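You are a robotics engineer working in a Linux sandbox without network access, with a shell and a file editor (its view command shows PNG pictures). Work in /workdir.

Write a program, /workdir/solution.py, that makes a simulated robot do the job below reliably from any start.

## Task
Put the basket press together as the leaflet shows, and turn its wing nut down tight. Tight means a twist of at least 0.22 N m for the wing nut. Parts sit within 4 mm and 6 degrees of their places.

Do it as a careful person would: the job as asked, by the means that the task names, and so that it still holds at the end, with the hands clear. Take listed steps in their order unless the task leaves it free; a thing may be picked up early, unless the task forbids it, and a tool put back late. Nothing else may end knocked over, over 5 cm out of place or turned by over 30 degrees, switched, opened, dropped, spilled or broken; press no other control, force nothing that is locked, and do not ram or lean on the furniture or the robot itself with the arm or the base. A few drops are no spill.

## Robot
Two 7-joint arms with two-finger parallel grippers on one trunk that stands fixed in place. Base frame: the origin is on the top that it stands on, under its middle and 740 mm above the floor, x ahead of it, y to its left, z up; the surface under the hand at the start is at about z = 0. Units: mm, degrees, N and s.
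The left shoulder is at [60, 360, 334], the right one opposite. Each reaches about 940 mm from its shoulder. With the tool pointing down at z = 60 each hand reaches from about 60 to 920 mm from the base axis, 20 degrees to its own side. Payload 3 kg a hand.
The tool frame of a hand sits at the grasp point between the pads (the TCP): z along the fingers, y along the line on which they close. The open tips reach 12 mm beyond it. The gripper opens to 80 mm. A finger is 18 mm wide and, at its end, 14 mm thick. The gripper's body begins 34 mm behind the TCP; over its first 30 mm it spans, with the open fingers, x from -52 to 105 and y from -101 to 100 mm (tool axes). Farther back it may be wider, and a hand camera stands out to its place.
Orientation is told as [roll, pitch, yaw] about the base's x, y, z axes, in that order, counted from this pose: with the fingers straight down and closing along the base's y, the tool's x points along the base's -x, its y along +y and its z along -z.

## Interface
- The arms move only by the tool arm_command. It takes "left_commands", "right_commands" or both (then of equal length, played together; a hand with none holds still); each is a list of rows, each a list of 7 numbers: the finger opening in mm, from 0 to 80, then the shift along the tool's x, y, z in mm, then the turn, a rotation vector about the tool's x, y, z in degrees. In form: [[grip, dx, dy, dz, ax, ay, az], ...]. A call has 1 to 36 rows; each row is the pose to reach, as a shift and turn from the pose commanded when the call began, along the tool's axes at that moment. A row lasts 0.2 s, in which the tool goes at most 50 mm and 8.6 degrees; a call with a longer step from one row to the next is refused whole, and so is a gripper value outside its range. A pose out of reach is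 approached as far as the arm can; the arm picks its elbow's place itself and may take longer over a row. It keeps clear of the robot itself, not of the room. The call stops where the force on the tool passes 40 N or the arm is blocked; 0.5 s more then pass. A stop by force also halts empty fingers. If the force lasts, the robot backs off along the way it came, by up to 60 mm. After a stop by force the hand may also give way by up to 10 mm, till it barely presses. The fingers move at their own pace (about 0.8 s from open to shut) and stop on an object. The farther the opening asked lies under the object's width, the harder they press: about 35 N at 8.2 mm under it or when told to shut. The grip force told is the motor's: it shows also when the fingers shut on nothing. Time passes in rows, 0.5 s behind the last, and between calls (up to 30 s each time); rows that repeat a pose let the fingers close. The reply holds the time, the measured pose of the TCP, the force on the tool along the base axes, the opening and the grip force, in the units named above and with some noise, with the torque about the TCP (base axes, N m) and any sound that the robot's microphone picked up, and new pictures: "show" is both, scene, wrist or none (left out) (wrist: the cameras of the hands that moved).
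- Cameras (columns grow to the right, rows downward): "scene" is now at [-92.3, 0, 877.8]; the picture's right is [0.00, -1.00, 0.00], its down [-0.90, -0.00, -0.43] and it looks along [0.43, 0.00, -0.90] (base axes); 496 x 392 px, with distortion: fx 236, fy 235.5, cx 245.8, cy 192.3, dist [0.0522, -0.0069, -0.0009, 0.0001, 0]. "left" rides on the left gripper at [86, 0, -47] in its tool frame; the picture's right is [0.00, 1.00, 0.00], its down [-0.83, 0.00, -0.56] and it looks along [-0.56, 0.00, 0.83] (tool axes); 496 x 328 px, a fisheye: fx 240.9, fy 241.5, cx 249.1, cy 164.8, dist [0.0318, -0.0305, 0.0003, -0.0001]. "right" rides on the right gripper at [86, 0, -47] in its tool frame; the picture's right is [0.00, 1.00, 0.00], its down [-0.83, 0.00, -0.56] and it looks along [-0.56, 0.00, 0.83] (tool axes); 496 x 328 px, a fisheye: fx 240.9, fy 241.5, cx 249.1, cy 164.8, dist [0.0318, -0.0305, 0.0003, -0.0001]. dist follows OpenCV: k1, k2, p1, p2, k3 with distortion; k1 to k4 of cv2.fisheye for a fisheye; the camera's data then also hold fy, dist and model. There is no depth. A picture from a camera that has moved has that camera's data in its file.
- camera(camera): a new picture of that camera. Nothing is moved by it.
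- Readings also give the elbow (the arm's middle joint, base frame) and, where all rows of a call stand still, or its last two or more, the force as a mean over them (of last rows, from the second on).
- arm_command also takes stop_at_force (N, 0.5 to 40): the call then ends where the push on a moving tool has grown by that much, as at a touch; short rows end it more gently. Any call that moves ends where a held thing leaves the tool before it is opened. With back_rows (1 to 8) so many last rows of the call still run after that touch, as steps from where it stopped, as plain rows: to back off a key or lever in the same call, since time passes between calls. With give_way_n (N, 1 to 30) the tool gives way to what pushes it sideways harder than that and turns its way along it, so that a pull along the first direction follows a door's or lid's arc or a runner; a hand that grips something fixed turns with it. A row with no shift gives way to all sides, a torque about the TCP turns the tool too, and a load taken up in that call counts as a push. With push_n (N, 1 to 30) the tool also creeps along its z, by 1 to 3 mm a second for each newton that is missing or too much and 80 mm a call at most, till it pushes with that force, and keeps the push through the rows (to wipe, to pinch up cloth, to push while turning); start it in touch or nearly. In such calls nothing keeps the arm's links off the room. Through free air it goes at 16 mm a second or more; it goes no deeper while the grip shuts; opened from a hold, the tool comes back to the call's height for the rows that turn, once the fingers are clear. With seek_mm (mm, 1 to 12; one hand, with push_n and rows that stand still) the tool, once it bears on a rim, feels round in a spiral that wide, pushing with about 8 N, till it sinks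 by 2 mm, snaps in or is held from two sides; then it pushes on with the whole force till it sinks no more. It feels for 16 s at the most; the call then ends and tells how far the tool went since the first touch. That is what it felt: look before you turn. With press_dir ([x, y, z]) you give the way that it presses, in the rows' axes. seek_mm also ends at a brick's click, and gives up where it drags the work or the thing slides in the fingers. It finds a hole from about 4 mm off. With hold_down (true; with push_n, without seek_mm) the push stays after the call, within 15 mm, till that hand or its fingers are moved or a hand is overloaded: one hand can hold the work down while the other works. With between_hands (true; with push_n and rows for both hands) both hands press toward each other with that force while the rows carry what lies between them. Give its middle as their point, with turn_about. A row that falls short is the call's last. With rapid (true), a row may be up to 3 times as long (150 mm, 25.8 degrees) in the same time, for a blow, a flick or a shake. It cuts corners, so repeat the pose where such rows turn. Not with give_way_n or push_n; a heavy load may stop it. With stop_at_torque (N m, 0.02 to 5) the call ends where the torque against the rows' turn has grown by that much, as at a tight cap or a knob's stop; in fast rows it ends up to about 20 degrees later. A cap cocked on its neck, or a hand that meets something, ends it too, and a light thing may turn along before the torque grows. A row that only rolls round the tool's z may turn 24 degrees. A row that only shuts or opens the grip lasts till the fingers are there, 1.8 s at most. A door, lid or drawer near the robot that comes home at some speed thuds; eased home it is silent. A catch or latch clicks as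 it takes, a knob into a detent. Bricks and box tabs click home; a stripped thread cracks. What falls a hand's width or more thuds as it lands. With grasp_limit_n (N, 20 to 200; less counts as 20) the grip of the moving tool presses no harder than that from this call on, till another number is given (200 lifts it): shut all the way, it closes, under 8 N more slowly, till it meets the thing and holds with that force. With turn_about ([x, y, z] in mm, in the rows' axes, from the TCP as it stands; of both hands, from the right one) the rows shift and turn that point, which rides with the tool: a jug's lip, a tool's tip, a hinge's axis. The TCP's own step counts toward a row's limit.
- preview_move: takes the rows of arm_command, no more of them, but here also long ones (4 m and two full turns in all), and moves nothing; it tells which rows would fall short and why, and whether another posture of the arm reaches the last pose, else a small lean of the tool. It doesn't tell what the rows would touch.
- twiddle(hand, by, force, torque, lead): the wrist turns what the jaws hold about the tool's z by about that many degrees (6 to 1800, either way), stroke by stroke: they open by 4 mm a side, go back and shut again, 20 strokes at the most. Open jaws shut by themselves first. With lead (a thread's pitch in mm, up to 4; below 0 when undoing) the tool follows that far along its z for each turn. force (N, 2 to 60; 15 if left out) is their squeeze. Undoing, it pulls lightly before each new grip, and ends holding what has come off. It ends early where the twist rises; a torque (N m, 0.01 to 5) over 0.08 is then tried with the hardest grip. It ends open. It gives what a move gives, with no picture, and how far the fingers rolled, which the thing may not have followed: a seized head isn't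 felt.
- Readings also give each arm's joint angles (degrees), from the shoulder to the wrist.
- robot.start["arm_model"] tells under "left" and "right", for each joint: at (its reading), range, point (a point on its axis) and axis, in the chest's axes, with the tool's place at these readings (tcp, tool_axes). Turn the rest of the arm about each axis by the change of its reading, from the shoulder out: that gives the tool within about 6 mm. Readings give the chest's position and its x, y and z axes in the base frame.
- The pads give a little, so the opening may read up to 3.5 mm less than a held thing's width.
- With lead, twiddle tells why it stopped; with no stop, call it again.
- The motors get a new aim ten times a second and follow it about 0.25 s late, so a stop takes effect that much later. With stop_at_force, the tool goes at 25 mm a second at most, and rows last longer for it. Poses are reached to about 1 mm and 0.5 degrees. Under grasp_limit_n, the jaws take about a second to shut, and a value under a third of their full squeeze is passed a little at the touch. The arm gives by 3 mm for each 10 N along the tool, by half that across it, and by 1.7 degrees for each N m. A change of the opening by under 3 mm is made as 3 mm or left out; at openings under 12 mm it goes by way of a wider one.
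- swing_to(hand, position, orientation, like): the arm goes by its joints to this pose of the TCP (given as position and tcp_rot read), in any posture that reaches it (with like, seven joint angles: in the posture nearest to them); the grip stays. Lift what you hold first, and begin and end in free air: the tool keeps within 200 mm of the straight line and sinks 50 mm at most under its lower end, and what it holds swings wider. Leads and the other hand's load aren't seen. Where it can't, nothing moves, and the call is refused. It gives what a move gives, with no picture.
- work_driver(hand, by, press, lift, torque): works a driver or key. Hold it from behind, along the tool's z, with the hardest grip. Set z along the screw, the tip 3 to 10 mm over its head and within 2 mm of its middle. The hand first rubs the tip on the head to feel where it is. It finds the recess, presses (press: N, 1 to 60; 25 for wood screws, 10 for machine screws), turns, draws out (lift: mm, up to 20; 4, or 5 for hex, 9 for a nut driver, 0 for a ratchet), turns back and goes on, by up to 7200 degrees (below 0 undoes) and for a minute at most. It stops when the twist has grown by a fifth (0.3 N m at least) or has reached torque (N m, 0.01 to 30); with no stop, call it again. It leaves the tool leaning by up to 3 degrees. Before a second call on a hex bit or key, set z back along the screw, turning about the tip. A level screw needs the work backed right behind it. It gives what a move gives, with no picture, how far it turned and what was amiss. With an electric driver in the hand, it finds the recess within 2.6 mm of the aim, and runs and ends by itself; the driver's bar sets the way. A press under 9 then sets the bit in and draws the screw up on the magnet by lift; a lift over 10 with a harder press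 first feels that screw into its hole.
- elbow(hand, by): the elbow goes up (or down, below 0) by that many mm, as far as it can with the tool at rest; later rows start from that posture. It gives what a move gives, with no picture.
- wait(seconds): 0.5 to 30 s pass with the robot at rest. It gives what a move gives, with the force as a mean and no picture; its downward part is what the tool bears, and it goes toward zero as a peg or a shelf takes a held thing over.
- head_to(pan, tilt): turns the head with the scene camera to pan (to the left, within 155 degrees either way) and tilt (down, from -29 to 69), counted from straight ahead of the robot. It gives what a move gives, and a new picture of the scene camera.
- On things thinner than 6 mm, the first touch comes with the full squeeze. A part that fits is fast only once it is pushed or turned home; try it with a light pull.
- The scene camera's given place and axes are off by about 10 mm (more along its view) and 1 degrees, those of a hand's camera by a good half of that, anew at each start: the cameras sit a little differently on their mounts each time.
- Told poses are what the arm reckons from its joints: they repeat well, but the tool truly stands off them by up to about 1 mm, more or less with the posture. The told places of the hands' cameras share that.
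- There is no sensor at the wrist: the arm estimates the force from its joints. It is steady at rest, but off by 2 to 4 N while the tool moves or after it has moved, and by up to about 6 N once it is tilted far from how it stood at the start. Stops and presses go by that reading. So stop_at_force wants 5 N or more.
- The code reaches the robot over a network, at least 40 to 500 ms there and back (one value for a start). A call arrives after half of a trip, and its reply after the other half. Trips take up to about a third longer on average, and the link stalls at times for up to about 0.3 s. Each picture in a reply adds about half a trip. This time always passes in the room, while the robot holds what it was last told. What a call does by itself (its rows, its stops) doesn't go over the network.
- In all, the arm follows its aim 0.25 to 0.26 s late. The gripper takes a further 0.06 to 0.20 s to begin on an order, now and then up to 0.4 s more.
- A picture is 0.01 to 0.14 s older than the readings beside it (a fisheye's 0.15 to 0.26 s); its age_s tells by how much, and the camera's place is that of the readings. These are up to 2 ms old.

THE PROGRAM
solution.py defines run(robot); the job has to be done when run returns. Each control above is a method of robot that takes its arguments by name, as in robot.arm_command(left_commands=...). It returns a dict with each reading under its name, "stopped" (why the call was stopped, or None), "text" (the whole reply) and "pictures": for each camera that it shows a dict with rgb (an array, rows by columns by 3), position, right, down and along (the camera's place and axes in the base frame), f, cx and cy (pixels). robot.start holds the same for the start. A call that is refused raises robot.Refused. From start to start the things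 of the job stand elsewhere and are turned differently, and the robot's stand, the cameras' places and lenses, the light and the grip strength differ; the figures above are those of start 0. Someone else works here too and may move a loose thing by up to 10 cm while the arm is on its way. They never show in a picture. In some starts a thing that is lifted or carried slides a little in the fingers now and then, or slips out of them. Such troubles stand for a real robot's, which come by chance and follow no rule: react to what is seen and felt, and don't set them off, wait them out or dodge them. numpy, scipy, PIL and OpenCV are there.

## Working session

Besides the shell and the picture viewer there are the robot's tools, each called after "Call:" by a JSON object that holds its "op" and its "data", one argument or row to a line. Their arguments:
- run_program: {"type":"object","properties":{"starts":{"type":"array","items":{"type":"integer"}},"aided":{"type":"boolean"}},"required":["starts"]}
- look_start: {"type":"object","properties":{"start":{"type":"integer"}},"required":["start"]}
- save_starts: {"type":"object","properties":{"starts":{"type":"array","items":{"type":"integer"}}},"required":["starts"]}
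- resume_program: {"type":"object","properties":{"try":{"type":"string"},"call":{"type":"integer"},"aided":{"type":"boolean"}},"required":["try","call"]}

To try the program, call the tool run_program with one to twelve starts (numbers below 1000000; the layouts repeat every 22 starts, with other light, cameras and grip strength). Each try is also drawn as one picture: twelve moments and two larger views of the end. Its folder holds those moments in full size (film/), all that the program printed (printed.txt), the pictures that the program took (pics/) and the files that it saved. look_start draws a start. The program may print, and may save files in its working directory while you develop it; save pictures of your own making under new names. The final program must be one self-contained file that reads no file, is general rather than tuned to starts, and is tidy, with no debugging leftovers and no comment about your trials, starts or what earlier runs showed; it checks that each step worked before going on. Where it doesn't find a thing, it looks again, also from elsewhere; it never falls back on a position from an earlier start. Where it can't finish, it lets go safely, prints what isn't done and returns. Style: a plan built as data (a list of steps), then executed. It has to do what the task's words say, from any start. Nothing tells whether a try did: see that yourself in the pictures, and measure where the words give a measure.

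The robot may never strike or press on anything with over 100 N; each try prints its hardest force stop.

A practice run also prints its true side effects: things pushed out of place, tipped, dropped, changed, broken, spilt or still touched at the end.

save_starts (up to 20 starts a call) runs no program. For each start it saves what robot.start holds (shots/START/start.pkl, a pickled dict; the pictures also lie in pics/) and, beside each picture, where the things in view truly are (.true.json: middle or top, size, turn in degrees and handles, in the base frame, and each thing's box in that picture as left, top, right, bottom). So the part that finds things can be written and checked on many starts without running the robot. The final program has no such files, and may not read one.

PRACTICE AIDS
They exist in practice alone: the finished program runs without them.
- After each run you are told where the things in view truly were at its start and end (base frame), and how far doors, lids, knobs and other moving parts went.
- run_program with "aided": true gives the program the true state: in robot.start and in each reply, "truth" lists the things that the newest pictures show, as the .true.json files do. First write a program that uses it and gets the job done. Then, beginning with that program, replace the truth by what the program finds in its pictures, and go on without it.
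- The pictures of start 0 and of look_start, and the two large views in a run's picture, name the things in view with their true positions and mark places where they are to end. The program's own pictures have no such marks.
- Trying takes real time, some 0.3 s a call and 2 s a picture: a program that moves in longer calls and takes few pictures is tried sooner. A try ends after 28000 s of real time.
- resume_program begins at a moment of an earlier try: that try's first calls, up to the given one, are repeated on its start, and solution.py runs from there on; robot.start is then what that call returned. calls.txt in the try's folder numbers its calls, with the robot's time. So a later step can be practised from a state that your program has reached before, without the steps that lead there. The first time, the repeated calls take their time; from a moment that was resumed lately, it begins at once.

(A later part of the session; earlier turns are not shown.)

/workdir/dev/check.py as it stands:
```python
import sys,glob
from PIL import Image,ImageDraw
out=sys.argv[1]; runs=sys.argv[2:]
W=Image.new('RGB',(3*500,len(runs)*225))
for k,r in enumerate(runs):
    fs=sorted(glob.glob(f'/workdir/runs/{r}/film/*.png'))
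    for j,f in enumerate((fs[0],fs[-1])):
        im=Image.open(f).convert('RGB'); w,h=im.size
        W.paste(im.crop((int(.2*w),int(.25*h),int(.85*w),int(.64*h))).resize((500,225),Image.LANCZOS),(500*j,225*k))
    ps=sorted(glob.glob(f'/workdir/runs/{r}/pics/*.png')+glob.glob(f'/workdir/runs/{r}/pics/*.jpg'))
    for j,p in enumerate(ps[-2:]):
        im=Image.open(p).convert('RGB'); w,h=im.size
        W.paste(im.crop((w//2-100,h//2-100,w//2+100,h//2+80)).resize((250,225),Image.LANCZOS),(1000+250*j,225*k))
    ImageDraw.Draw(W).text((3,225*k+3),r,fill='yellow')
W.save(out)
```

View /tmp/c1.png

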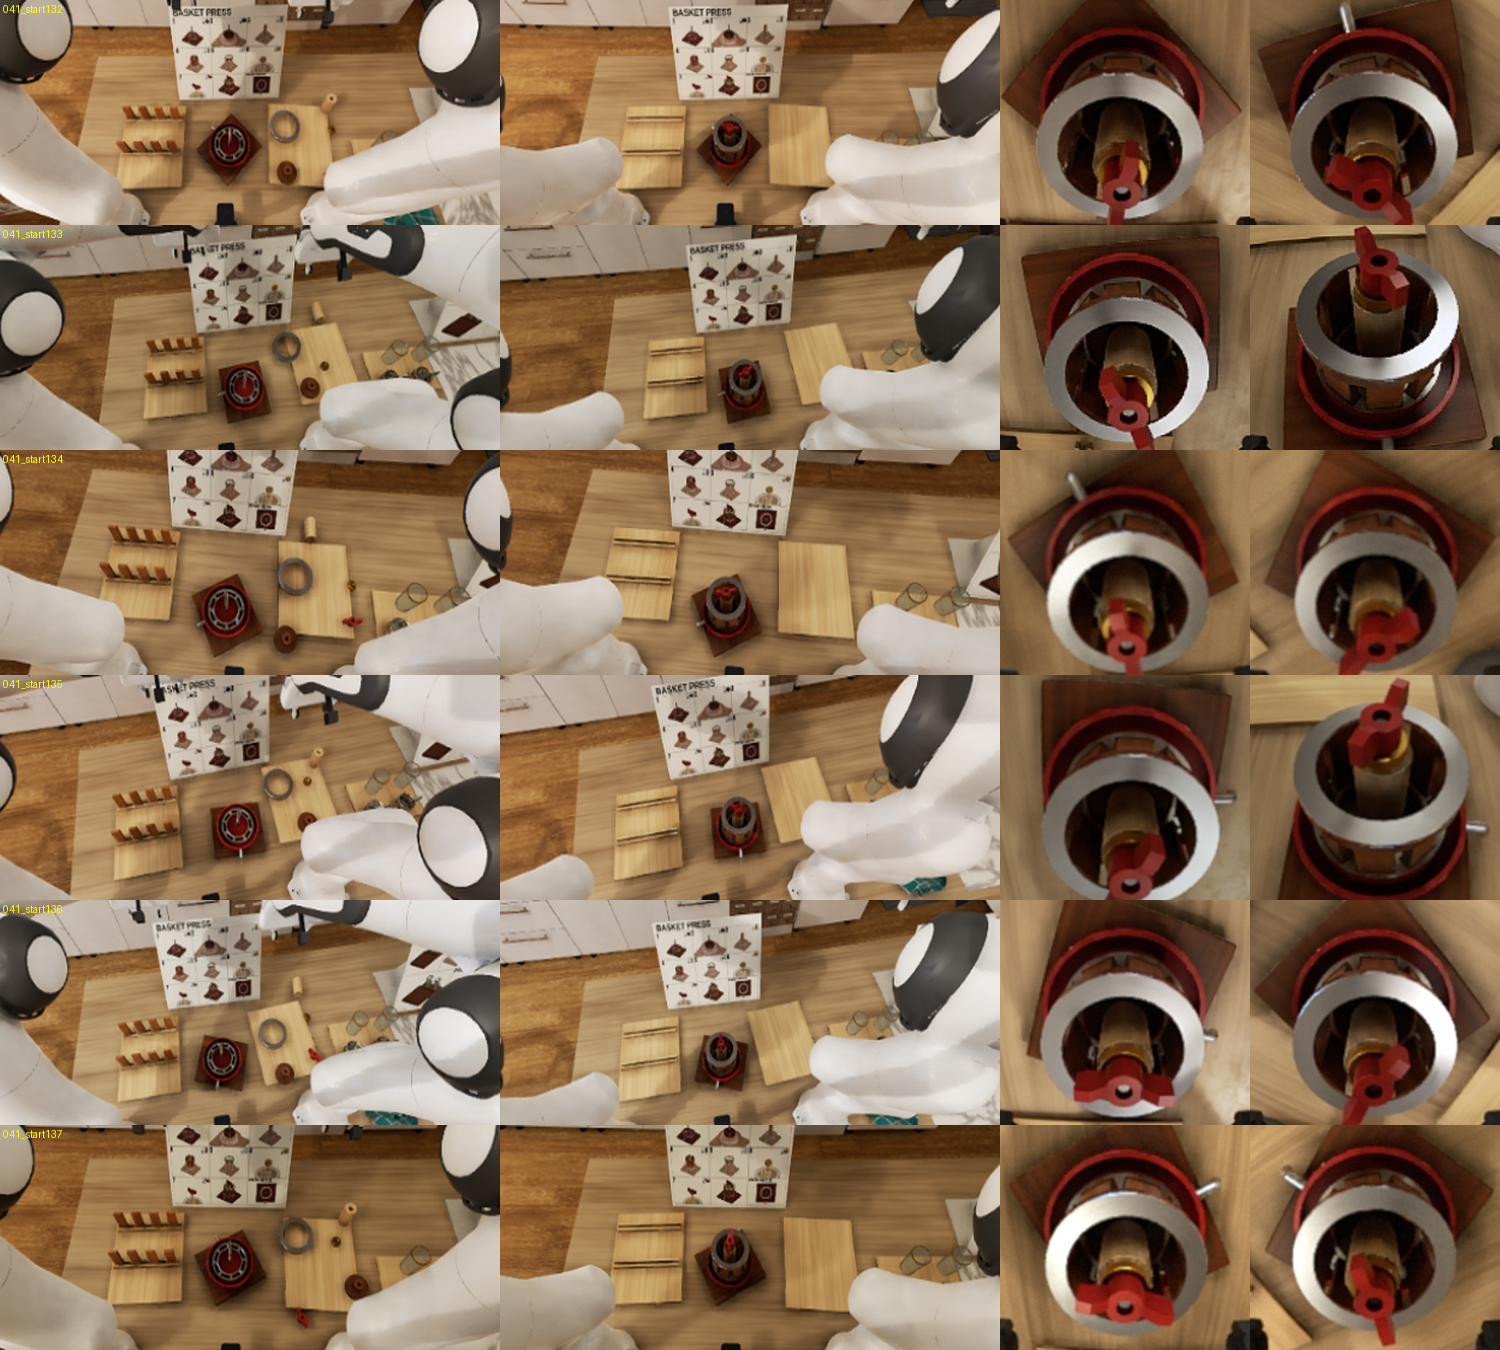

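View /tmp/c2.png

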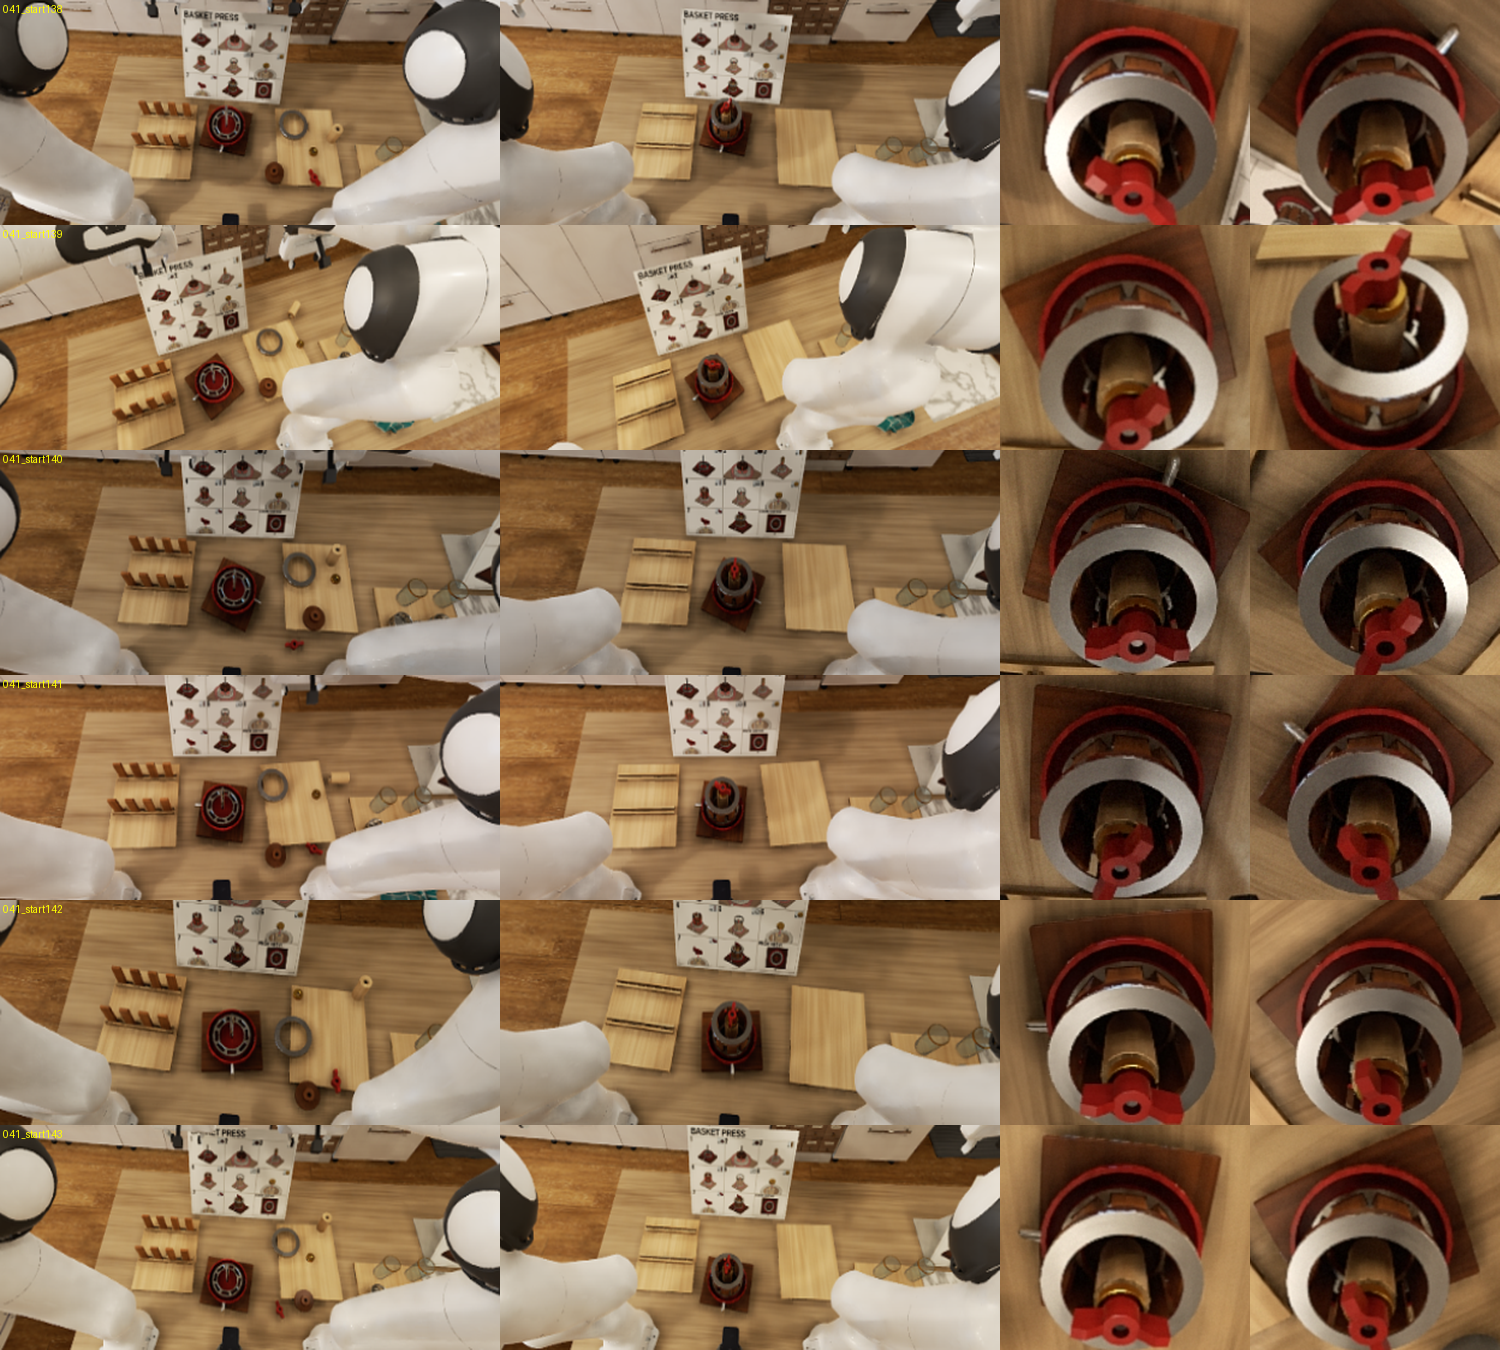

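Call:
{"op": "run_program", "data": {
  "starts": [144,145,146,147,148,149,150,151,152,153]
}}

```text
start 144: the program ran to its end; ended at 1147 s after 527 calls; force stops 0; side effects: none; picture: runs/042_start144/film.png
truly, at the start (base frame, mm): basket press middle [265.0, 1.0, 77.0], turned 2.0 degrees; oak stave middle [436.0, 378.0, 53.0], turned -92.0 degrees; oak stave middle [434.0, 320.0, 53.0], turned -92.0 degrees; oak stave middle [432.0, 262.0, 53.0], turned -92.0 degrees; oak stave middle [430.0, 204.0, 53.0], turned -92.0 degrees; oak stave middle [316.0, 382.0, 53.0], turned -92.0 degrees; oak stave middle [314.0, 324.0, 53.0], turned -92.0 degrees; oak stave middle [312.0, 266.0, 53.0], turned -92.0 degrees; oak stave middle [310.0, 208.0, 53.0], turned -92.0 degrees; pressing plate middle [169.0, -209.0, 21.0], turned -156.0 degrees; steel hoop middle [415.0, -233.0, 17.0], turned -89.0 degrees; pressing block middle [479.0, -359.0, 45.0], turned 39.0 degrees; brass collar middle [317.0, -309.0, 15.0], turned -93.0 degrees; wing nut middle [249.0, -402.0, 24.0], turned 106.0 degrees; press leaflet middle [610.0, -10.0, 133.0], turned -90.0 degrees; stave board middle [343.0, 294.0, 12.0], turned -92.0 degrees
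truly, at the end (base frame, mm): basket press middle [266.0, 0.0, 77.0], turned 2.0 degrees; oak stave middle [297.0, 45.0, 73.0], turned -43.0 degrees; oak stave middle [300.0, -21.0, 73.0], turned -133.0 degrees; oak stave middle [233.0, -23.0, 73.0], turned -43.0 degrees; oak stave middle [231.0, 43.0, 73.0], turned -133.0 degrees; oak stave middle [312.0, 13.0, 73.0], turned 92.0 degrees; oak stave middle [267.0, -36.0, 73.0], turned 2.0 degrees; oak stave middle [218.0, 9.0, 73.0], turned -88.0 degrees; oak stave middle [263.0, 58.0, 73.0], turned 2.0 degrees; pressing plate middle [266.0, 12.0, 45.0], turned -169.0 degrees; steel hoop middle [264.0, 10.0, 111.0], turned -17.0 degrees; pressing block middle [266.0, 11.0, 95.0], turned 102.0 degrees; brass collar middle [265.0, 12.0, 135.0], turned -89.0 degrees; wing nut middle [265.0, 11.0, 153.0], turned 100.0 degrees; gilt-rimmed glass middle [312.0, -585.0, 51.0], turned -90.0 degrees; gilt-rimmed glass middle [312.0, -705.0, 51.0], turned -90.0 degrees
The press is together, its nut tight.

start 145: the program ran to its end; ended at 1185 s after 544 calls; force stops 0; side effects: none; picture: runs/042_start145/film.png
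truly, at the start (base frame, mm): basket press middle [255.0, 27.0, 77.0], turned 1.0 degrees; oak stave middle [440.0, 360.0, 53.0], turned -92.0 degrees; oak stave middle [438.0, 303.0, 53.0], turned -92.0 degrees; oak stave middle [436.0, 245.0, 53.0], turned -92.0 degrees; oak stave middle [434.0, 187.0, 53.0], turned -92.0 degrees; oak stave middle [320.0, 365.0, 53.0], turned -92.0 degrees; oak stave middle [318.0, 307.0, 53.0], turned -92.0 degrees; oak stave middle [316.0, 249.0, 53.0], turned -92.0 degrees; oak stave middle [314.0, 191.0, 53.0], turned -92.0 degrees; pressing plate middle [222.0, -184.0, 25.0], turned -97.0 degrees; steel hoop middle [403.0, -238.0, 17.0], turned 75.0 degrees; pressing block middle [533.0, -442.0, 19.0], turned -96.0 degrees; brass collar middle [379.0, -369.0, 15.0], turned -80.0 degrees; wing nut middle [205.0, -353.0, 24.0], turned 70.0 degrees; press leaflet middle [620.0, -23.0, 133.0], turned -90.0 degrees; fittings board middle [346.0, -301.0, 5.0], turned -92.0 degrees
truly, at the end (base frame, mm): basket press middle [255.0, 27.0, 77.0], turned 1.0 degrees; oak stave middle [288.0, 71.0, 73.0], turned -44.0 degrees; oak stave middle [289.0, 5.0, 73.0], turned -134.0 degrees; oak stave middle [223.0, 4.0, 73.0], turned -44.0 degrees; oak stave middle [209.0, 37.0, 73.0], turned -89.0 degrees; oak stave middle [302.0, 38.0, 73.0], turned 91.0 degrees; oak stave middle [256.0, -10.0, 73.0], turned 1.0 degrees; oak stave middle [222.0, 70.0, 73.0], turned -134.0 degrees; oak stave middle [254.0, 84.0, 73.0], turned 1.0 degrees; pressing plate middle [256.0, 37.0, 45.0], turned -101.0 degrees; steel hoop middle [254.0, 37.0, 111.0], turned 148.0 degrees; pressing block middle [255.0, 37.0, 95.0], turned -51.0 degrees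; brass collar middle [256.0, 37.0, 135.0], turned -20.0 degrees; wing nut middle [255.0, 37.0, 153.0], turned 80.0 degrees; gilt-rimmed glass middle [312.0, -585.0, 51.0], turned -90.0 degrees; gilt-rimmed glass middle [312.0, -705.0, 51.0], turned -90.0 degrees
The press is together, its nut tight.

start 146: the program ran to its end; ended at 1711 s after 699 calls; force stops 0; side effects: none; picture: runs/042_start146/film.png
truly, at the start (base frame, mm): basket press middle [261.0, -2.0, 77.0], turned -15.0 degrees; oak stave middle [440.0, 378.0, 53.0], turned -94.0 degrees; oak stave middle [436.0, 320.0, 53.0], turned -94.0 degrees; oak stave middle [432.0, 262.0, 53.0], turned -94.0 degrees; oak stave middle [427.0, 204.0, 53.0], turned -94.0 degrees; oak stave middle [321.0, 387.0, 53.0], turned -94.0 degrees; oak stave middle [316.0, 329.0, 53.0], turned -94.0 degrees; oak stave middle [312.0, 271.0, 53.0], turned -94.0 degrees; oak stave middle [308.0, 213.0, 53.0], turned -94.0 degrees; pressing plate middle [201.0, -253.0, 25.0], turned 134.0 degrees; steel hoop middle [369.0, -233.0, 17.0], turned 4.0 degrees; pressing block middle [453.0, -452.0, 19.0], turned -171.0 degrees; brass collar middle [486.0, -348.0, 15.0], turned 115.0 degrees; wing nut middle [172.0, -363.0, 12.0], turned 111.0 degrees; press leaflet middle [610.0, -10.0, 133.0], turned -90.0 degrees; fittings board middle [341.0, -290.0, 5.0], turned -84.0 degrees
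truly, at the end (base frame, mm): basket press middle [261.0, -2.0, 77.0], turned -15.0 degrees; oak stave middle [218.0, 21.0, 73.0], turned -105.0 degrees; oak stave middle [240.0, 49.0, 73.0], turned -150.0 degrees; oak stave middle [304.0, 32.0, 73.0], turned -60.0 degrees; oak stave middle [287.0, -32.0, 73.0], turned -150.0 degrees; oak stave middle [223.0, -15.0, 73.0], turned -60.0 degrees; oak stave middle [276.0, 54.0, 73.0], turned -15.0 degrees; oak stave middle [308.0, -3.0, 73.0], turned -105.0 degrees; oak stave middle [251.0, -37.0, 73.0], turned -15.0 degrees; pressing plate middle [264.0, 9.0, 45.0], turned 134.0 degrees; steel hoop middle [264.0, 10.0, 111.0], turned 56.0 degrees; pressing block middle [264.0, 9.0, 95.0], turned 90.0 degrees; brass collar middle [264.0, 9.0, 135.0], turned 176.0 degrees; wing nut middle [263.0, 9.0, 153.0], turned 97.0 degrees; gilt-rimmed glass middle [312.0, -585.0, 51.0], turned -90.0 degrees; gilt-rimmed glass middle [312.0, -705.0, 51.0], turned -90.0 degrees
Trouble when trying to fill stave slot 7: stopped (right hand): the held thing left the tool; the commanded pose is now the measured one
Trouble when trying to put the wing nut on the spindle: stopped (right hand): the held thing left the tool; the commanded pose is now the measured one
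The press is together, its nut tight.

start 147: the program ran to its end; ended at 1128 s after 523 calls; force stops 0; side effects: none; picture: runs/042_start147/film.png
truly, at the start (base frame, mm): basket press middle [260.0, -11.0, 77.0], turned 47.0 degrees; oak stave middle [440.0, 372.0, 53.0], turned -91.0 degrees; oak stave middle [439.0, 314.0, 53.0], turned -91.0 degrees; oak stave middle [437.0, 256.0, 53.0], turned -91.0 degrees; oak stave middle [436.0, 198.0, 53.0], turned -91.0 degrees; oak stave middle [320.0, 375.0, 53.0], turned -91.0 degrees; oak stave middle [319.0, 317.0, 53.0], turned -91.0 degrees; oak stave middle [317.0, 259.0, 53.0], turned -91.0 degrees; oak stave middle [316.0, 201.0, 53.0], turned -91.0 degrees; pressing plate middle [187.0, -210.0, 24.0], turned 83.0 degrees; steel hoop middle [355.0, -271.0, 17.0], turned -82.0 degrees; pressing block middle [455.0, -384.0, 45.0], turned -123.0 degrees; brass collar middle [367.0, -425.0, 13.0], turned -134.0 degrees; wing nut middle [227.0, -353.0, 24.0], turned 125.0 degrees; press leaflet middle [609.0, 50.0, 133.0], turned -90.0 degrees; fittings board middle [340.0, -300.0, 5.0], turned -90.0 degrees
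truly, at the end (base frame, mm): basket press middle [260.0, -11.0, 77.0], turned 47.0 degrees; oak stave middle [251.0, 43.0, 73.0], turned -178.0 degrees; oak stave middle [300.0, -2.0, 73.0], turned -88.0 degrees; oak stave middle [255.0, -51.0, 73.0], turned -178.0 degrees; oak stave middle [221.0, -38.0, 73.0], turned -43.0 degrees; oak stave middle [285.0, 31.0, 73.0], turned -43.0 degrees; oak stave middle [287.0, -36.0, 73.0], turned -133.0 degrees; oak stave middle [206.0, -5.0, 73.0], turned -88.0 degrees; oak stave middle [218.0, 28.0, 73.0], turned -133.0 degrees; pressing plate middle [252.0, -3.0, 45.0], turned 67.0 degrees; steel hoop middle [253.0, -4.0, 111.0], turned -57.0 degrees; pressing block middle [252.0, -4.0, 95.0], turned -61.0 degrees; brass collar middle [252.0, -4.0, 135.0], turned 67.0 degrees; wing nut middle [253.0, -4.0, 153.0], turned 104.0 degrees; gilt-rimmed glass middle [312.0, -585.0, 51.0], turned -90.0 degrees; gilt-rimmed glass middle [312.0, -705.0, 51.0], turned -90.0 degrees
The press is together, its nut tight.

start 148: the program ran to its end; ended at 1166 s after 577 calls; force stops 0; side effects: none; picture: runs/042_start148/film.png
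truly, at the start (base frame, mm): basket press middle [253.0, 2.0, 77.0], turned -120.0 degrees; oak stave middle [430.0, 367.0, 53.0], turned -90.0 degrees; oak stave middle [430.0, 309.0, 53.0], turned -90.0 degrees; oak stave middle [430.0, 251.0, 53.0], turned -90.0 degrees; oak stave middle [430.0, 193.0, 53.0], turned -90.0 degrees; oak stave middle [310.0, 367.0, 53.0], turned -90.0 degrees; oak stave middle [310.0, 309.0, 53.0], turned -90.0 degrees; oak stave middle [310.0, 251.0, 53.0], turned -90.0 degrees; oak stave middle [310.0, 193.0, 53.0], turned -90.0 degrees; pressing plate middle [223.0, -291.0, 25.0], turned 96.0 degrees; steel hoop middle [354.0, -248.0, 17.0], turned 105.0 degrees; pressing block middle [428.0, -404.0, 45.0], turned -68.0 degrees; brass collar middle [312.0, -360.0, 15.0], turned -21.0 degrees; press leaflet middle [610.0, -10.0, 133.0], turned -90.0 degrees; stave board middle [340.0, 280.0, 12.0], turned -90.0 degrees; fittings board middle [332.0, -304.0, 5.0], turned -82.0 degrees
truly, at the end (base frame, mm): basket press middle [253.0, 2.0, 77.0], turned -120.0 degrees; oak stave middle [250.0, 42.0, 73.0], turned -165.0 degrees; oak stave middle [307.0, 9.0, 73.0], turned -74.0 degrees; oak stave middle [275.0, -49.0, 73.0], turned -165.0 degrees; oak stave middle [239.0, -44.0, 73.0], turned -30.0 degrees; oak stave middle [285.0, 37.0, 73.0], turned -30.0 degrees; oak stave middle [303.0, -26.0, 73.0], turned -120.0 degrees; oak stave middle [217.0, -15.0, 73.0], turned -74.0 degrees; oak stave middle [222.0, 20.0, 73.0], turned -119.0 degrees; pressing plate middle [263.0, -3.0, 45.0], turned 100.0 degrees; steel hoop middle [262.0, -4.0, 111.0], turned 98.0 degrees; pressing block middle [261.0, -3.0, 95.0], turned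 -7.0 degrees; brass collar middle [262.0, -3.0, 135.0], turned 39.0 degrees; wing nut middle [262.0, -3.0, 153.0], turned 96.0 degrees; gilt-rimmed glass middle [312.0, -585.0, 51.0], turned -90.0 degrees; gilt-rimmed glass middle [312.0, -705.0, 51.0], turned -90.0 degrees
The press is together, its nut tight.

start 149: the program ran to its end; ended at 1539 s after 636 calls; force stops 0; side effects: none; picture: runs/042_start149/film.png
truly, at the start (base frame, mm): basket press middle [302.0, -13.0, 77.0], turned 140.0 degrees; oak stave middle [439.0, 347.0, 53.0], turned -92.0 degrees; oak stave middle [436.0, 290.0, 53.0], turned -92.0 degrees; oak stave middle [434.0, 232.0, 53.0], turned -92.0 degrees; oak stave middle [432.0, 174.0, 53.0], turned -92.0 degrees; oak stave middle [319.0, 352.0, 53.0], turned -92.0 degrees; oak stave middle [317.0, 294.0, 53.0], turned -92.0 degrees; oak stave middle [314.0, 236.0, 53.0], turned -92.0 degrees; oak stave middle [312.0, 178.0, 53.0], turned -92.0 degrees; pressing plate middle [175.0, -247.0, 21.0], turned 63.0 degrees; steel hoop middle [374.0, -256.0, 17.0], turned 164.0 degrees; pressing block middle [490.0, -375.0, 45.0], turned 172.0 degrees; brass collar middle [364.0, -427.0, 11.0], turned -105.0 degrees; press leaflet middle [613.0, -33.0, 133.0], turned -91.0 degrees; fittings board middle [347.0, -296.0, 5.0], turned -87.0 degrees; stave board middle [346.0, 264.0, 12.0], turned -92.0 degrees
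truly, at the end (base frame, mm): basket press middle [302.0, -13.0, 77.0], turned 140.0 degrees; oak stave middle [260.0, 9.0, 73.0], turned -130.0 degrees; oak stave middle [292.0, 26.0, 73.0], turned -175.0 degrees; oak stave middle [343.0, -17.0, 73.0], turned -85.0 degrees; oak stave middle [300.0, -68.0, 73.0], turned -175.0 degrees; oak stave middle [249.0, -25.0, 73.0], turned -85.0 degrees; oak stave middle [325.0, 15.0, 73.0], turned -40.0 degrees; oak stave middle [332.0, -51.0, 73.0], turned -130.0 degrees; oak stave middle [265.0, -57.0, 73.0], turned -40.0 degrees; pressing plate middle [295.0, -20.0, 45.0], turned 52.0 degrees; steel hoop middle [296.0, -22.0, 111.0], turned -168.0 degrees; pressing block middle [296.0, -21.0, 95.0], turned -138.0 degrees; brass collar middle [295.0, -22.0, 135.0], turned 80.0 degrees; wing nut middle [295.0, -21.0, 153.0], turned 74.0 degrees; gilt-rimmed glass middle [312.0, -585.0, 51.0], turned -90.0 degrees; gilt-rimmed glass middle [312.0, -705.0, 51.0], turned -90.0 degrees
Trouble when trying to fill stave slot 7: the stave 7 does not go in
The press is together, its nut tight.

start 150: the program ran to its end; ended at 1312 s after 628 calls; force stops 0; side effects: none; picture: runs/042_start150/film.png
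truly, at the start (base frame, mm): basket press middle [310.0, -65.0, 77.0], turned -85.0 degrees; oak stave middle [383.0, 326.0, 53.0], turned -89.0 degrees; oak stave middle [384.0, 268.0, 53.0], turned -89.0 degrees; oak stave middle [385.0, 210.0, 53.0], turned -89.0 degrees; oak stave middle [386.0, 152.0, 53.0], turned -89.0 degrees; oak stave middle [263.0, 324.0, 53.0], turned -89.0 degrees; oak stave middle [264.0, 266.0, 53.0], turned -89.0 degrees; oak stave middle [265.0, 208.0, 53.0], turned -89.0 degrees; oak stave middle [266.0, 150.0, 53.0], turned -89.0 degrees; pressing plate middle [127.0, -227.0, 21.0], turned -82.0 degrees; steel hoop middle [306.0, -267.0, 17.0], turned -143.0 degrees; pressing block middle [403.0, -388.0, 45.0], turned -174.0 degrees; brass collar middle [323.0, -430.0, 15.0], turned 102.0 degrees; wing nut middle [178.0, -318.0, 24.0], turned -48.0 degrees; press leaflet middle [560.0, -60.0, 133.0], turned -90.0 degrees; fittings board middle [300.0, -347.0, 5.0], turned -89.0 degrees
truly, at the end (base frame, mm): basket press middle [310.0, -65.0, 77.0], turned -85.0 degrees; oak stave middle [284.0, -33.0, 73.0], turned -130.0 degrees; oak stave middle [351.0, -27.0, 73.0], turned -40.0 degrees; oak stave middle [357.0, -94.0, 73.0], turned -130.0 degrees; oak stave middle [291.0, -100.0, 73.0], turned -40.0 degrees; oak stave middle [317.0, -17.0, 73.0], turned 6.0 degrees; oak stave middle [368.0, -59.0, 73.0], turned -85.0 degrees; oak stave middle [325.0, -111.0, 73.0], turned -176.0 degrees; oak stave middle [273.0, -68.0, 73.0], turned -85.0 degrees; pressing plate middle [320.0, -64.0, 45.0], turned -107.0 degrees; steel hoop middle [320.0, -62.0, 111.0], turned -118.0 degrees; pressing block middle [321.0, -63.0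, 95.0], turned -125.0 degrees; brass collar middle [321.0, -63.0, 135.0], turned 170.0 degrees; wing nut middle [321.0, -64.0, 153.0], turned -126.0 degrees; gilt-rimmed glass middle [262.0, -635.0, 51.0], turned -90.0 degrees; gilt-rimmed glass middle [262.0, -755.0, 51.0], turned -90.0 degrees
The press is together, its nut tight.

start 151: the program ran to its end; ended at 1089 s after 548 calls; force stops 1, the hardest at 40 N; side effects: none; picture: runs/042_start151/film.png
truly, at the start (base frame, mm): basket press middle [311.0, -22.0, 77.0], turned -96.0 degrees; oak stave middle [429.0, 357.0, 53.0], turned -87.0 degrees; oak stave middle [432.0, 299.0, 53.0], turned -87.0 degrees; oak stave middle [434.0, 241.0, 53.0], turned -87.0 degrees; oak stave middle [437.0, 183.0, 53.0], turned -87.0 degrees; oak stave middle [309.0, 351.0, 53.0], turned -87.0 degrees; oak stave middle [312.0, 293.0, 53.0], turned -87.0 degrees; oak stave middle [315.0, 235.0, 53.0], turned -87.0 degrees; oak stave middle [317.0, 177.0, 53.0], turned -87.0 degrees; pressing plate middle [215.0, -264.0, 25.0], turned -60.0 degrees; steel hoop middle [370.0, -213.0, 17.0], turned -98.0 degrees; pressing block middle [468.0, -395.0, 45.0], turned 62.0 degrees; brass collar middle [351.0, -350.0, 15.0], turned -91.0 degrees; wing nut middle [235.0, -411.0, 24.0], turned -128.0 degrees; press leaflet middle [607.0, -9.0, 133.0], turned -90.0 degrees; stave board middle [343.0, 265.0, 12.0], turned -87.0 degrees
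truly, at the end (base frame, mm): basket press middle [312.0, -22.0, 77.0], turned -96.0 degrees; oak stave middle [286.0, -53.0, 73.0], turned -51.0 degrees; oak stave middle [293.0, 13.0, 73.0], turned -141.0 degrees; oak stave middle [359.0, 6.0, 73.0], turned -51.0 degrees; oak stave middle [352.0, -60.0, 73.0], turned -141.0 degrees; oak stave middle [276.0, -18.0, 73.0], turned 84.0 degrees; oak stave middle [327.0, 24.0, 73.0], turned -6.0 degrees; oak stave middle [369.0, -28.0, 73.0], turned -96.0 degrees; oak stave middle [317.0, -71.0, 73.0], turned -6.0 degrees; pressing plate middle [322.0, -23.0, 45.0], turned -52.0 degrees; steel hoop middle [322.0, -23.0, 111.0], turned -83.0 degrees; pressing block middle [322.0, -23.0, 95.0], turned 115.0 degrees; brass collar middle [322.0, -23.0, 135.0], turned -37.0 degrees; wing nut middle [322.0, -24.0, 153.0], turned 173.0 degrees; gilt-rimmed glass middle [312.0, -585.0, 51.0], turned -90.0 degrees; gilt-rimmed glass middle [312.0, -705.0, 51.0], turned -90.0 degrees
The press is together, its nut tight.

start 152: the program ran to its end; ended at 1007 s after 513 calls; force stops 0; side effects: none; picture: runs/042_start152/film.png
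truly, at the start (base frame, mm): basket press middle [237.0, -32.0, 77.0], turned -170.0 degrees; oak stave middle [430.0, 317.0, 53.0], turned -90.0 degrees; oak stave middle [430.0, 259.0, 53.0], turned -90.0 degrees; oak stave middle [430.0, 201.0, 53.0], turned -90.0 degrees; oak stave middle [430.0, 143.0, 53.0], turned -90.0 degrees; oak stave middle [310.0, 317.0, 53.0], turned -90.0 degrees; oak stave middle [310.0, 259.0, 53.0], turned -90.0 degrees; oak stave middle [310.0, 201.0, 53.0], turned -90.0 degrees; oak stave middle [310.0, 143.0, 53.0], turned -90.0 degrees; pressing plate middle [213.0, -260.0, 25.0], turned -59.0 degrees; steel hoop middle [385.0, -246.0, 17.0], turned 175.0 degrees; pressing block middle [369.0, -389.0, 45.0], turned -7.0 degrees; brass collar middle [392.0, -474.0, 15.0], turned -82.0 degrees; wing nut middle [196.0, -430.0, 24.0], turned -124.0 degrees; press leaflet middle [605.0, -48.0, 133.0], turned -91.0 degrees; fittings board middle [308.0, -357.0, 5.0], turned -92.0 degrees
truly, at the end (base frame, mm): basket press middle [237.0, -32.0, 77.0], turned -170.0 degrees; oak stave middle [266.0, -4.0, 73.0], turned -35.0 degrees; oak stave middle [277.0, -70.0, 73.0], turned -125.0 degrees; oak stave middle [247.0, -89.0, 73.0], turned -170.0 degrees; oak stave middle [192.0, -51.0, 73.0], turned -80.0 degrees; oak stave middle [285.0, -35.0, 73.0], turned -80.0 degrees; oak stave middle [212.0, -81.0, 73.0], turned -35.0 degrees; oak stave middle [200.0, -16.0, 73.0], turned -125.0 degrees; oak stave middle [230.0, 3.0, 73.0], turned 10.0 degrees; pressing plate middle [238.0, -43.0, 45.0], turned -35.0 degrees; steel hoop middle [239.0, -42.0, 111.0], turned -108.0 degrees; pressing block middle [238.0, -42.0, 95.0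], turned 48.0 degrees; brass collar middle [239.0, -42.0, 135.0], turned 16.0 degrees; wing nut middle [239.0, -43.0, 153.0], turned -69.0 degrees; gilt-rimmed glass middle [312.0, -635.0, 51.0], turned -90.0 degrees; gilt-rimmed glass middle [312.0, -755.0, 51.0], turned -90.0 degrees
The press is together, its nut tight.

start 153: the program ran to its end; ended at 1143 s after 522 calls; force stops 0; side effects: none; picture: runs/042_start153/film.png
truly, at the start (base frame, mm): basket press middle [364.0, -34.0, 77.0], turned -118.0 degrees; oak stave middle [443.0, 349.0, 53.0], turned -91.0 degrees; oak stave middle [441.0, 291.0, 53.0], turned -91.0 degrees; oak stave middle [440.0, 233.0, 53.0], turned -91.0 degrees; oak stave middle [439.0, 175.0, 53.0], turned -91.0 degrees; oak stave middle [323.0, 351.0, 53.0], turned -91.0 degrees; oak stave middle [321.0, 293.0, 53.0], turned -91.0 degrees; oak stave middle [320.0, 235.0, 53.0], turned -91.0 degrees; oak stave middle [319.0, 177.0, 53.0], turned -91.0 degrees; pressing plate middle [168.0, -184.0, 20.0], turned -166.0 degrees; steel hoop middle [415.0, -262.0, 17.0], turned -87.0 degrees; pressing block middle [474.0, -383.0, 45.0], turned -66.0 degrees; brass collar middle [355.0, -360.0, 15.0], turned 126.0 degrees; wing nut middle [210.0, -383.0, 24.0], turned 116.0 degrees; stave board middle [351.0, 264.0, 12.0], turned -91.0 degrees; press leaflet middle [610.0, -10.0, 133.0], turned -90.0 degrees
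truly, at the end (base frame, mm): basket press middle [364.0, -34.0, 77.0], turned -118.0 degrees; oak stave middle [360.0, 6.0, 73.0], turned -163.0 degrees; oak stave middle [418.0, -26.0, 73.0], turned -73.0 degrees; oak stave middle [387.0, -84.0, 73.0], turned -163.0 degrees; oak stave middle [328.0, -53.0, 73.0], turned -73.0 degrees; oak stave middle [395.0, 3.0, 73.0], turned -28.0 degrees; oak stave middle [415.0, -61.0, 73.0], turned -118.0 degrees; oak stave middle [351.0, -81.0, 73.0], turned -28.0 degrees; oak stave middle [332.0, -17.0, 73.0], turned -118.0 degrees; pressing plate middle [373.0, -39.0, 45.0], turned -179.0 degrees; steel hoop middle [374.0, -39.0, 111.0], turned -47.0 degrees; pressing block middle [374.0, -38.0, 95.0], turned -18.0 degrees; brass collar middle [373.0, -39.0, 135.0], turned -171.0 degrees; wing nut middle [373.0, -39.0, 153.0], turned 69.0 degrees; gilt-rimmed glass middle [312.0, -585.0, 51.0], turned -90.0 degrees; gilt-rimmed glass middle [312.0, -705.0, 51.0], turned -90.0 degrees
The press is together, its nut tight.
```

```bash
cd /workdir; export PYTHONPATH=$PYTHONPATH:/workdir/dev OMP_NUM_THREADS=1
python3 dev/check.py /tmp/c1.png 042_start14{4,5,6,7,8}; python3 dev/check.py /tmp/c2.png 042_start1{49,50,51,52,53}
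cmp solution.py runs/042_start153/solution.py && cmp solution.py runs/041_start132/solution.py && echo "same file"; grep -n -i "start [0-9]\|trial \|debug\|todo\|truth" solution.py | head; cat runs/04[12]_start*/printed.txt | sort | uniq -c
```

```text
same file
     22 The press is together, its nut tight.
      1 Trouble when trying to fill stave slot 2: the stave 2 does not go in
      1 Trouble when trying to fill stave slot 7: stopped (right hand): the held thing left the tool; the commanded pose is now the measured one
      1 Trouble when trying to fill stave slot 7: the fingers do not get hold of the stave 7
      1 Trouble when trying to fill stave slot 7: the stave 7 does not go in
      1 Trouble when trying to put the hoop over the staves: the fingers do not get hold of the hoop
      1 Trouble when trying to put the wing nut on the spindle: stopped (right hand): the held thing left the tool; the commanded pose is now the measured one
      1 Trouble when trying to put the wing nut on the spindle: the nut is not seen where it was
```

View /tmp/c1.png

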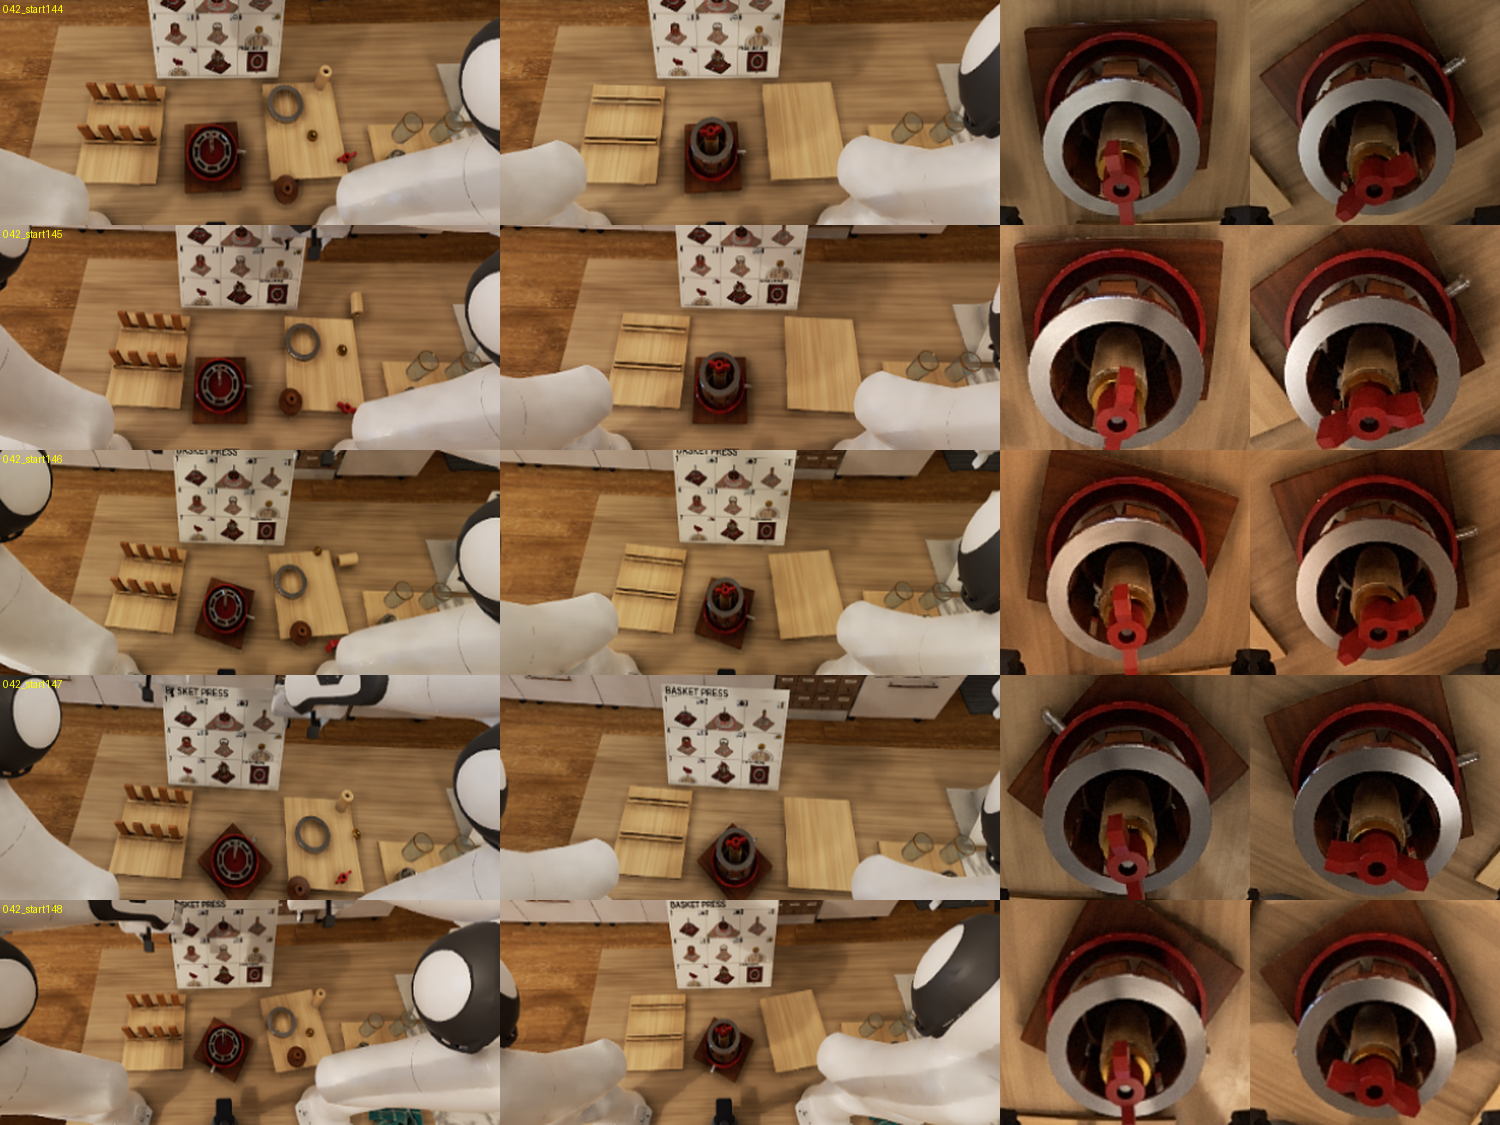

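View /tmp/c2.png

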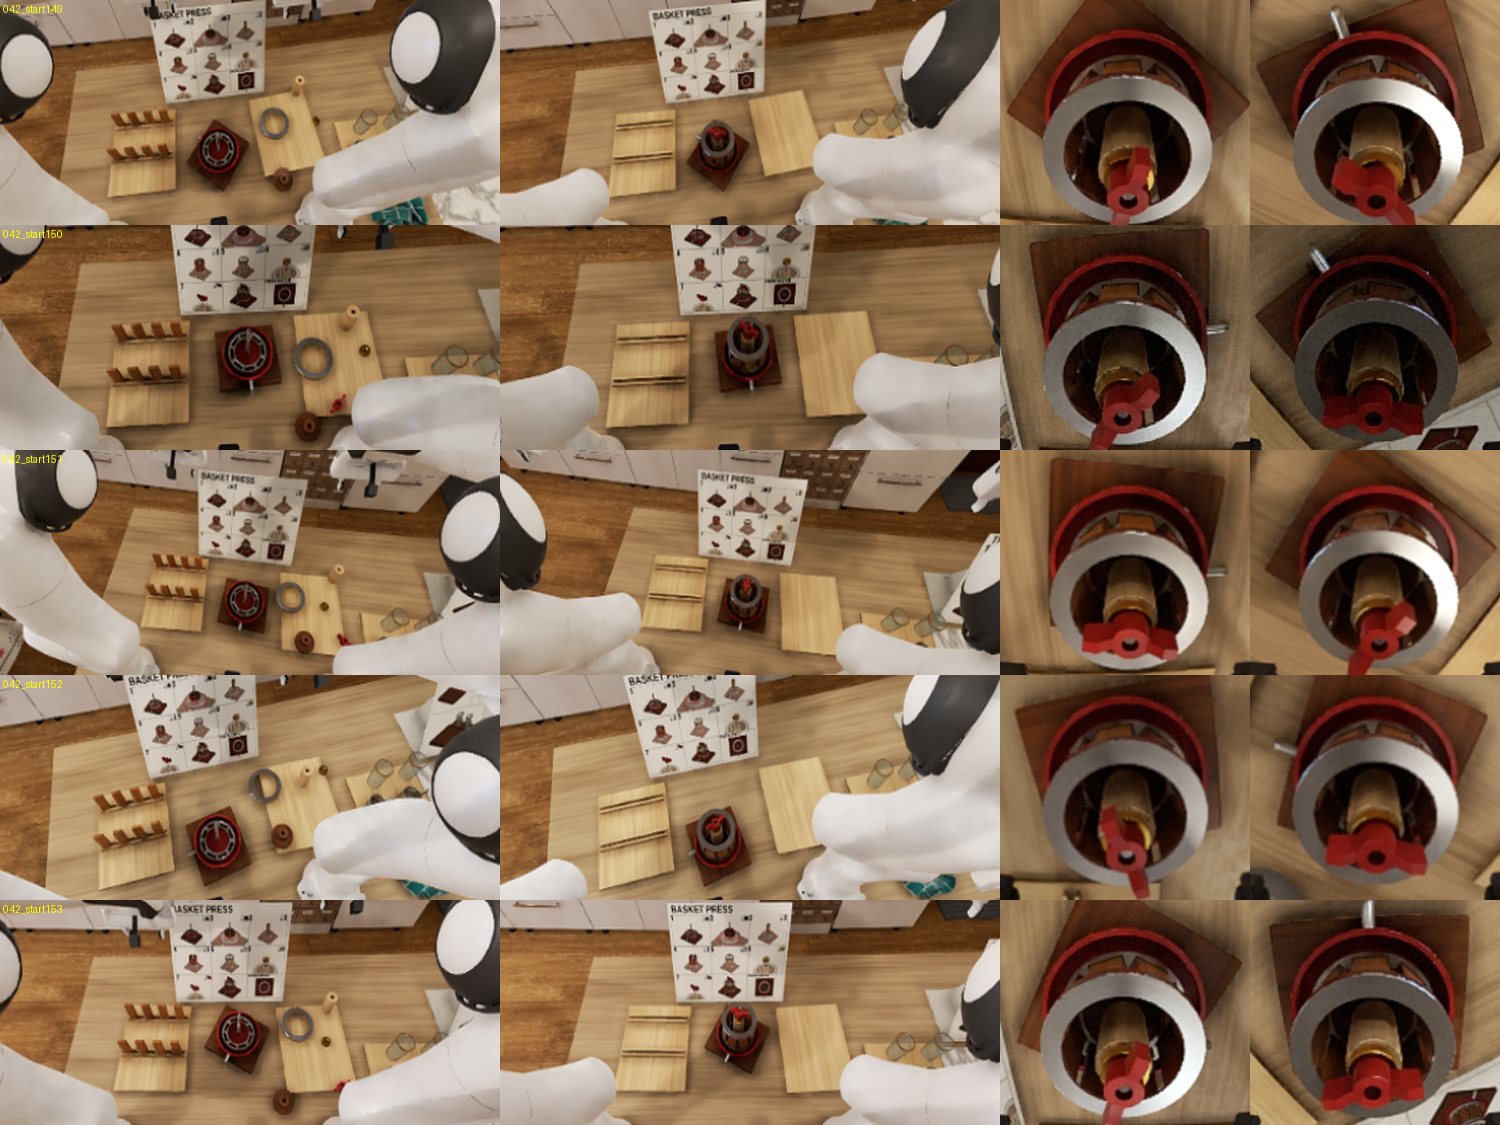

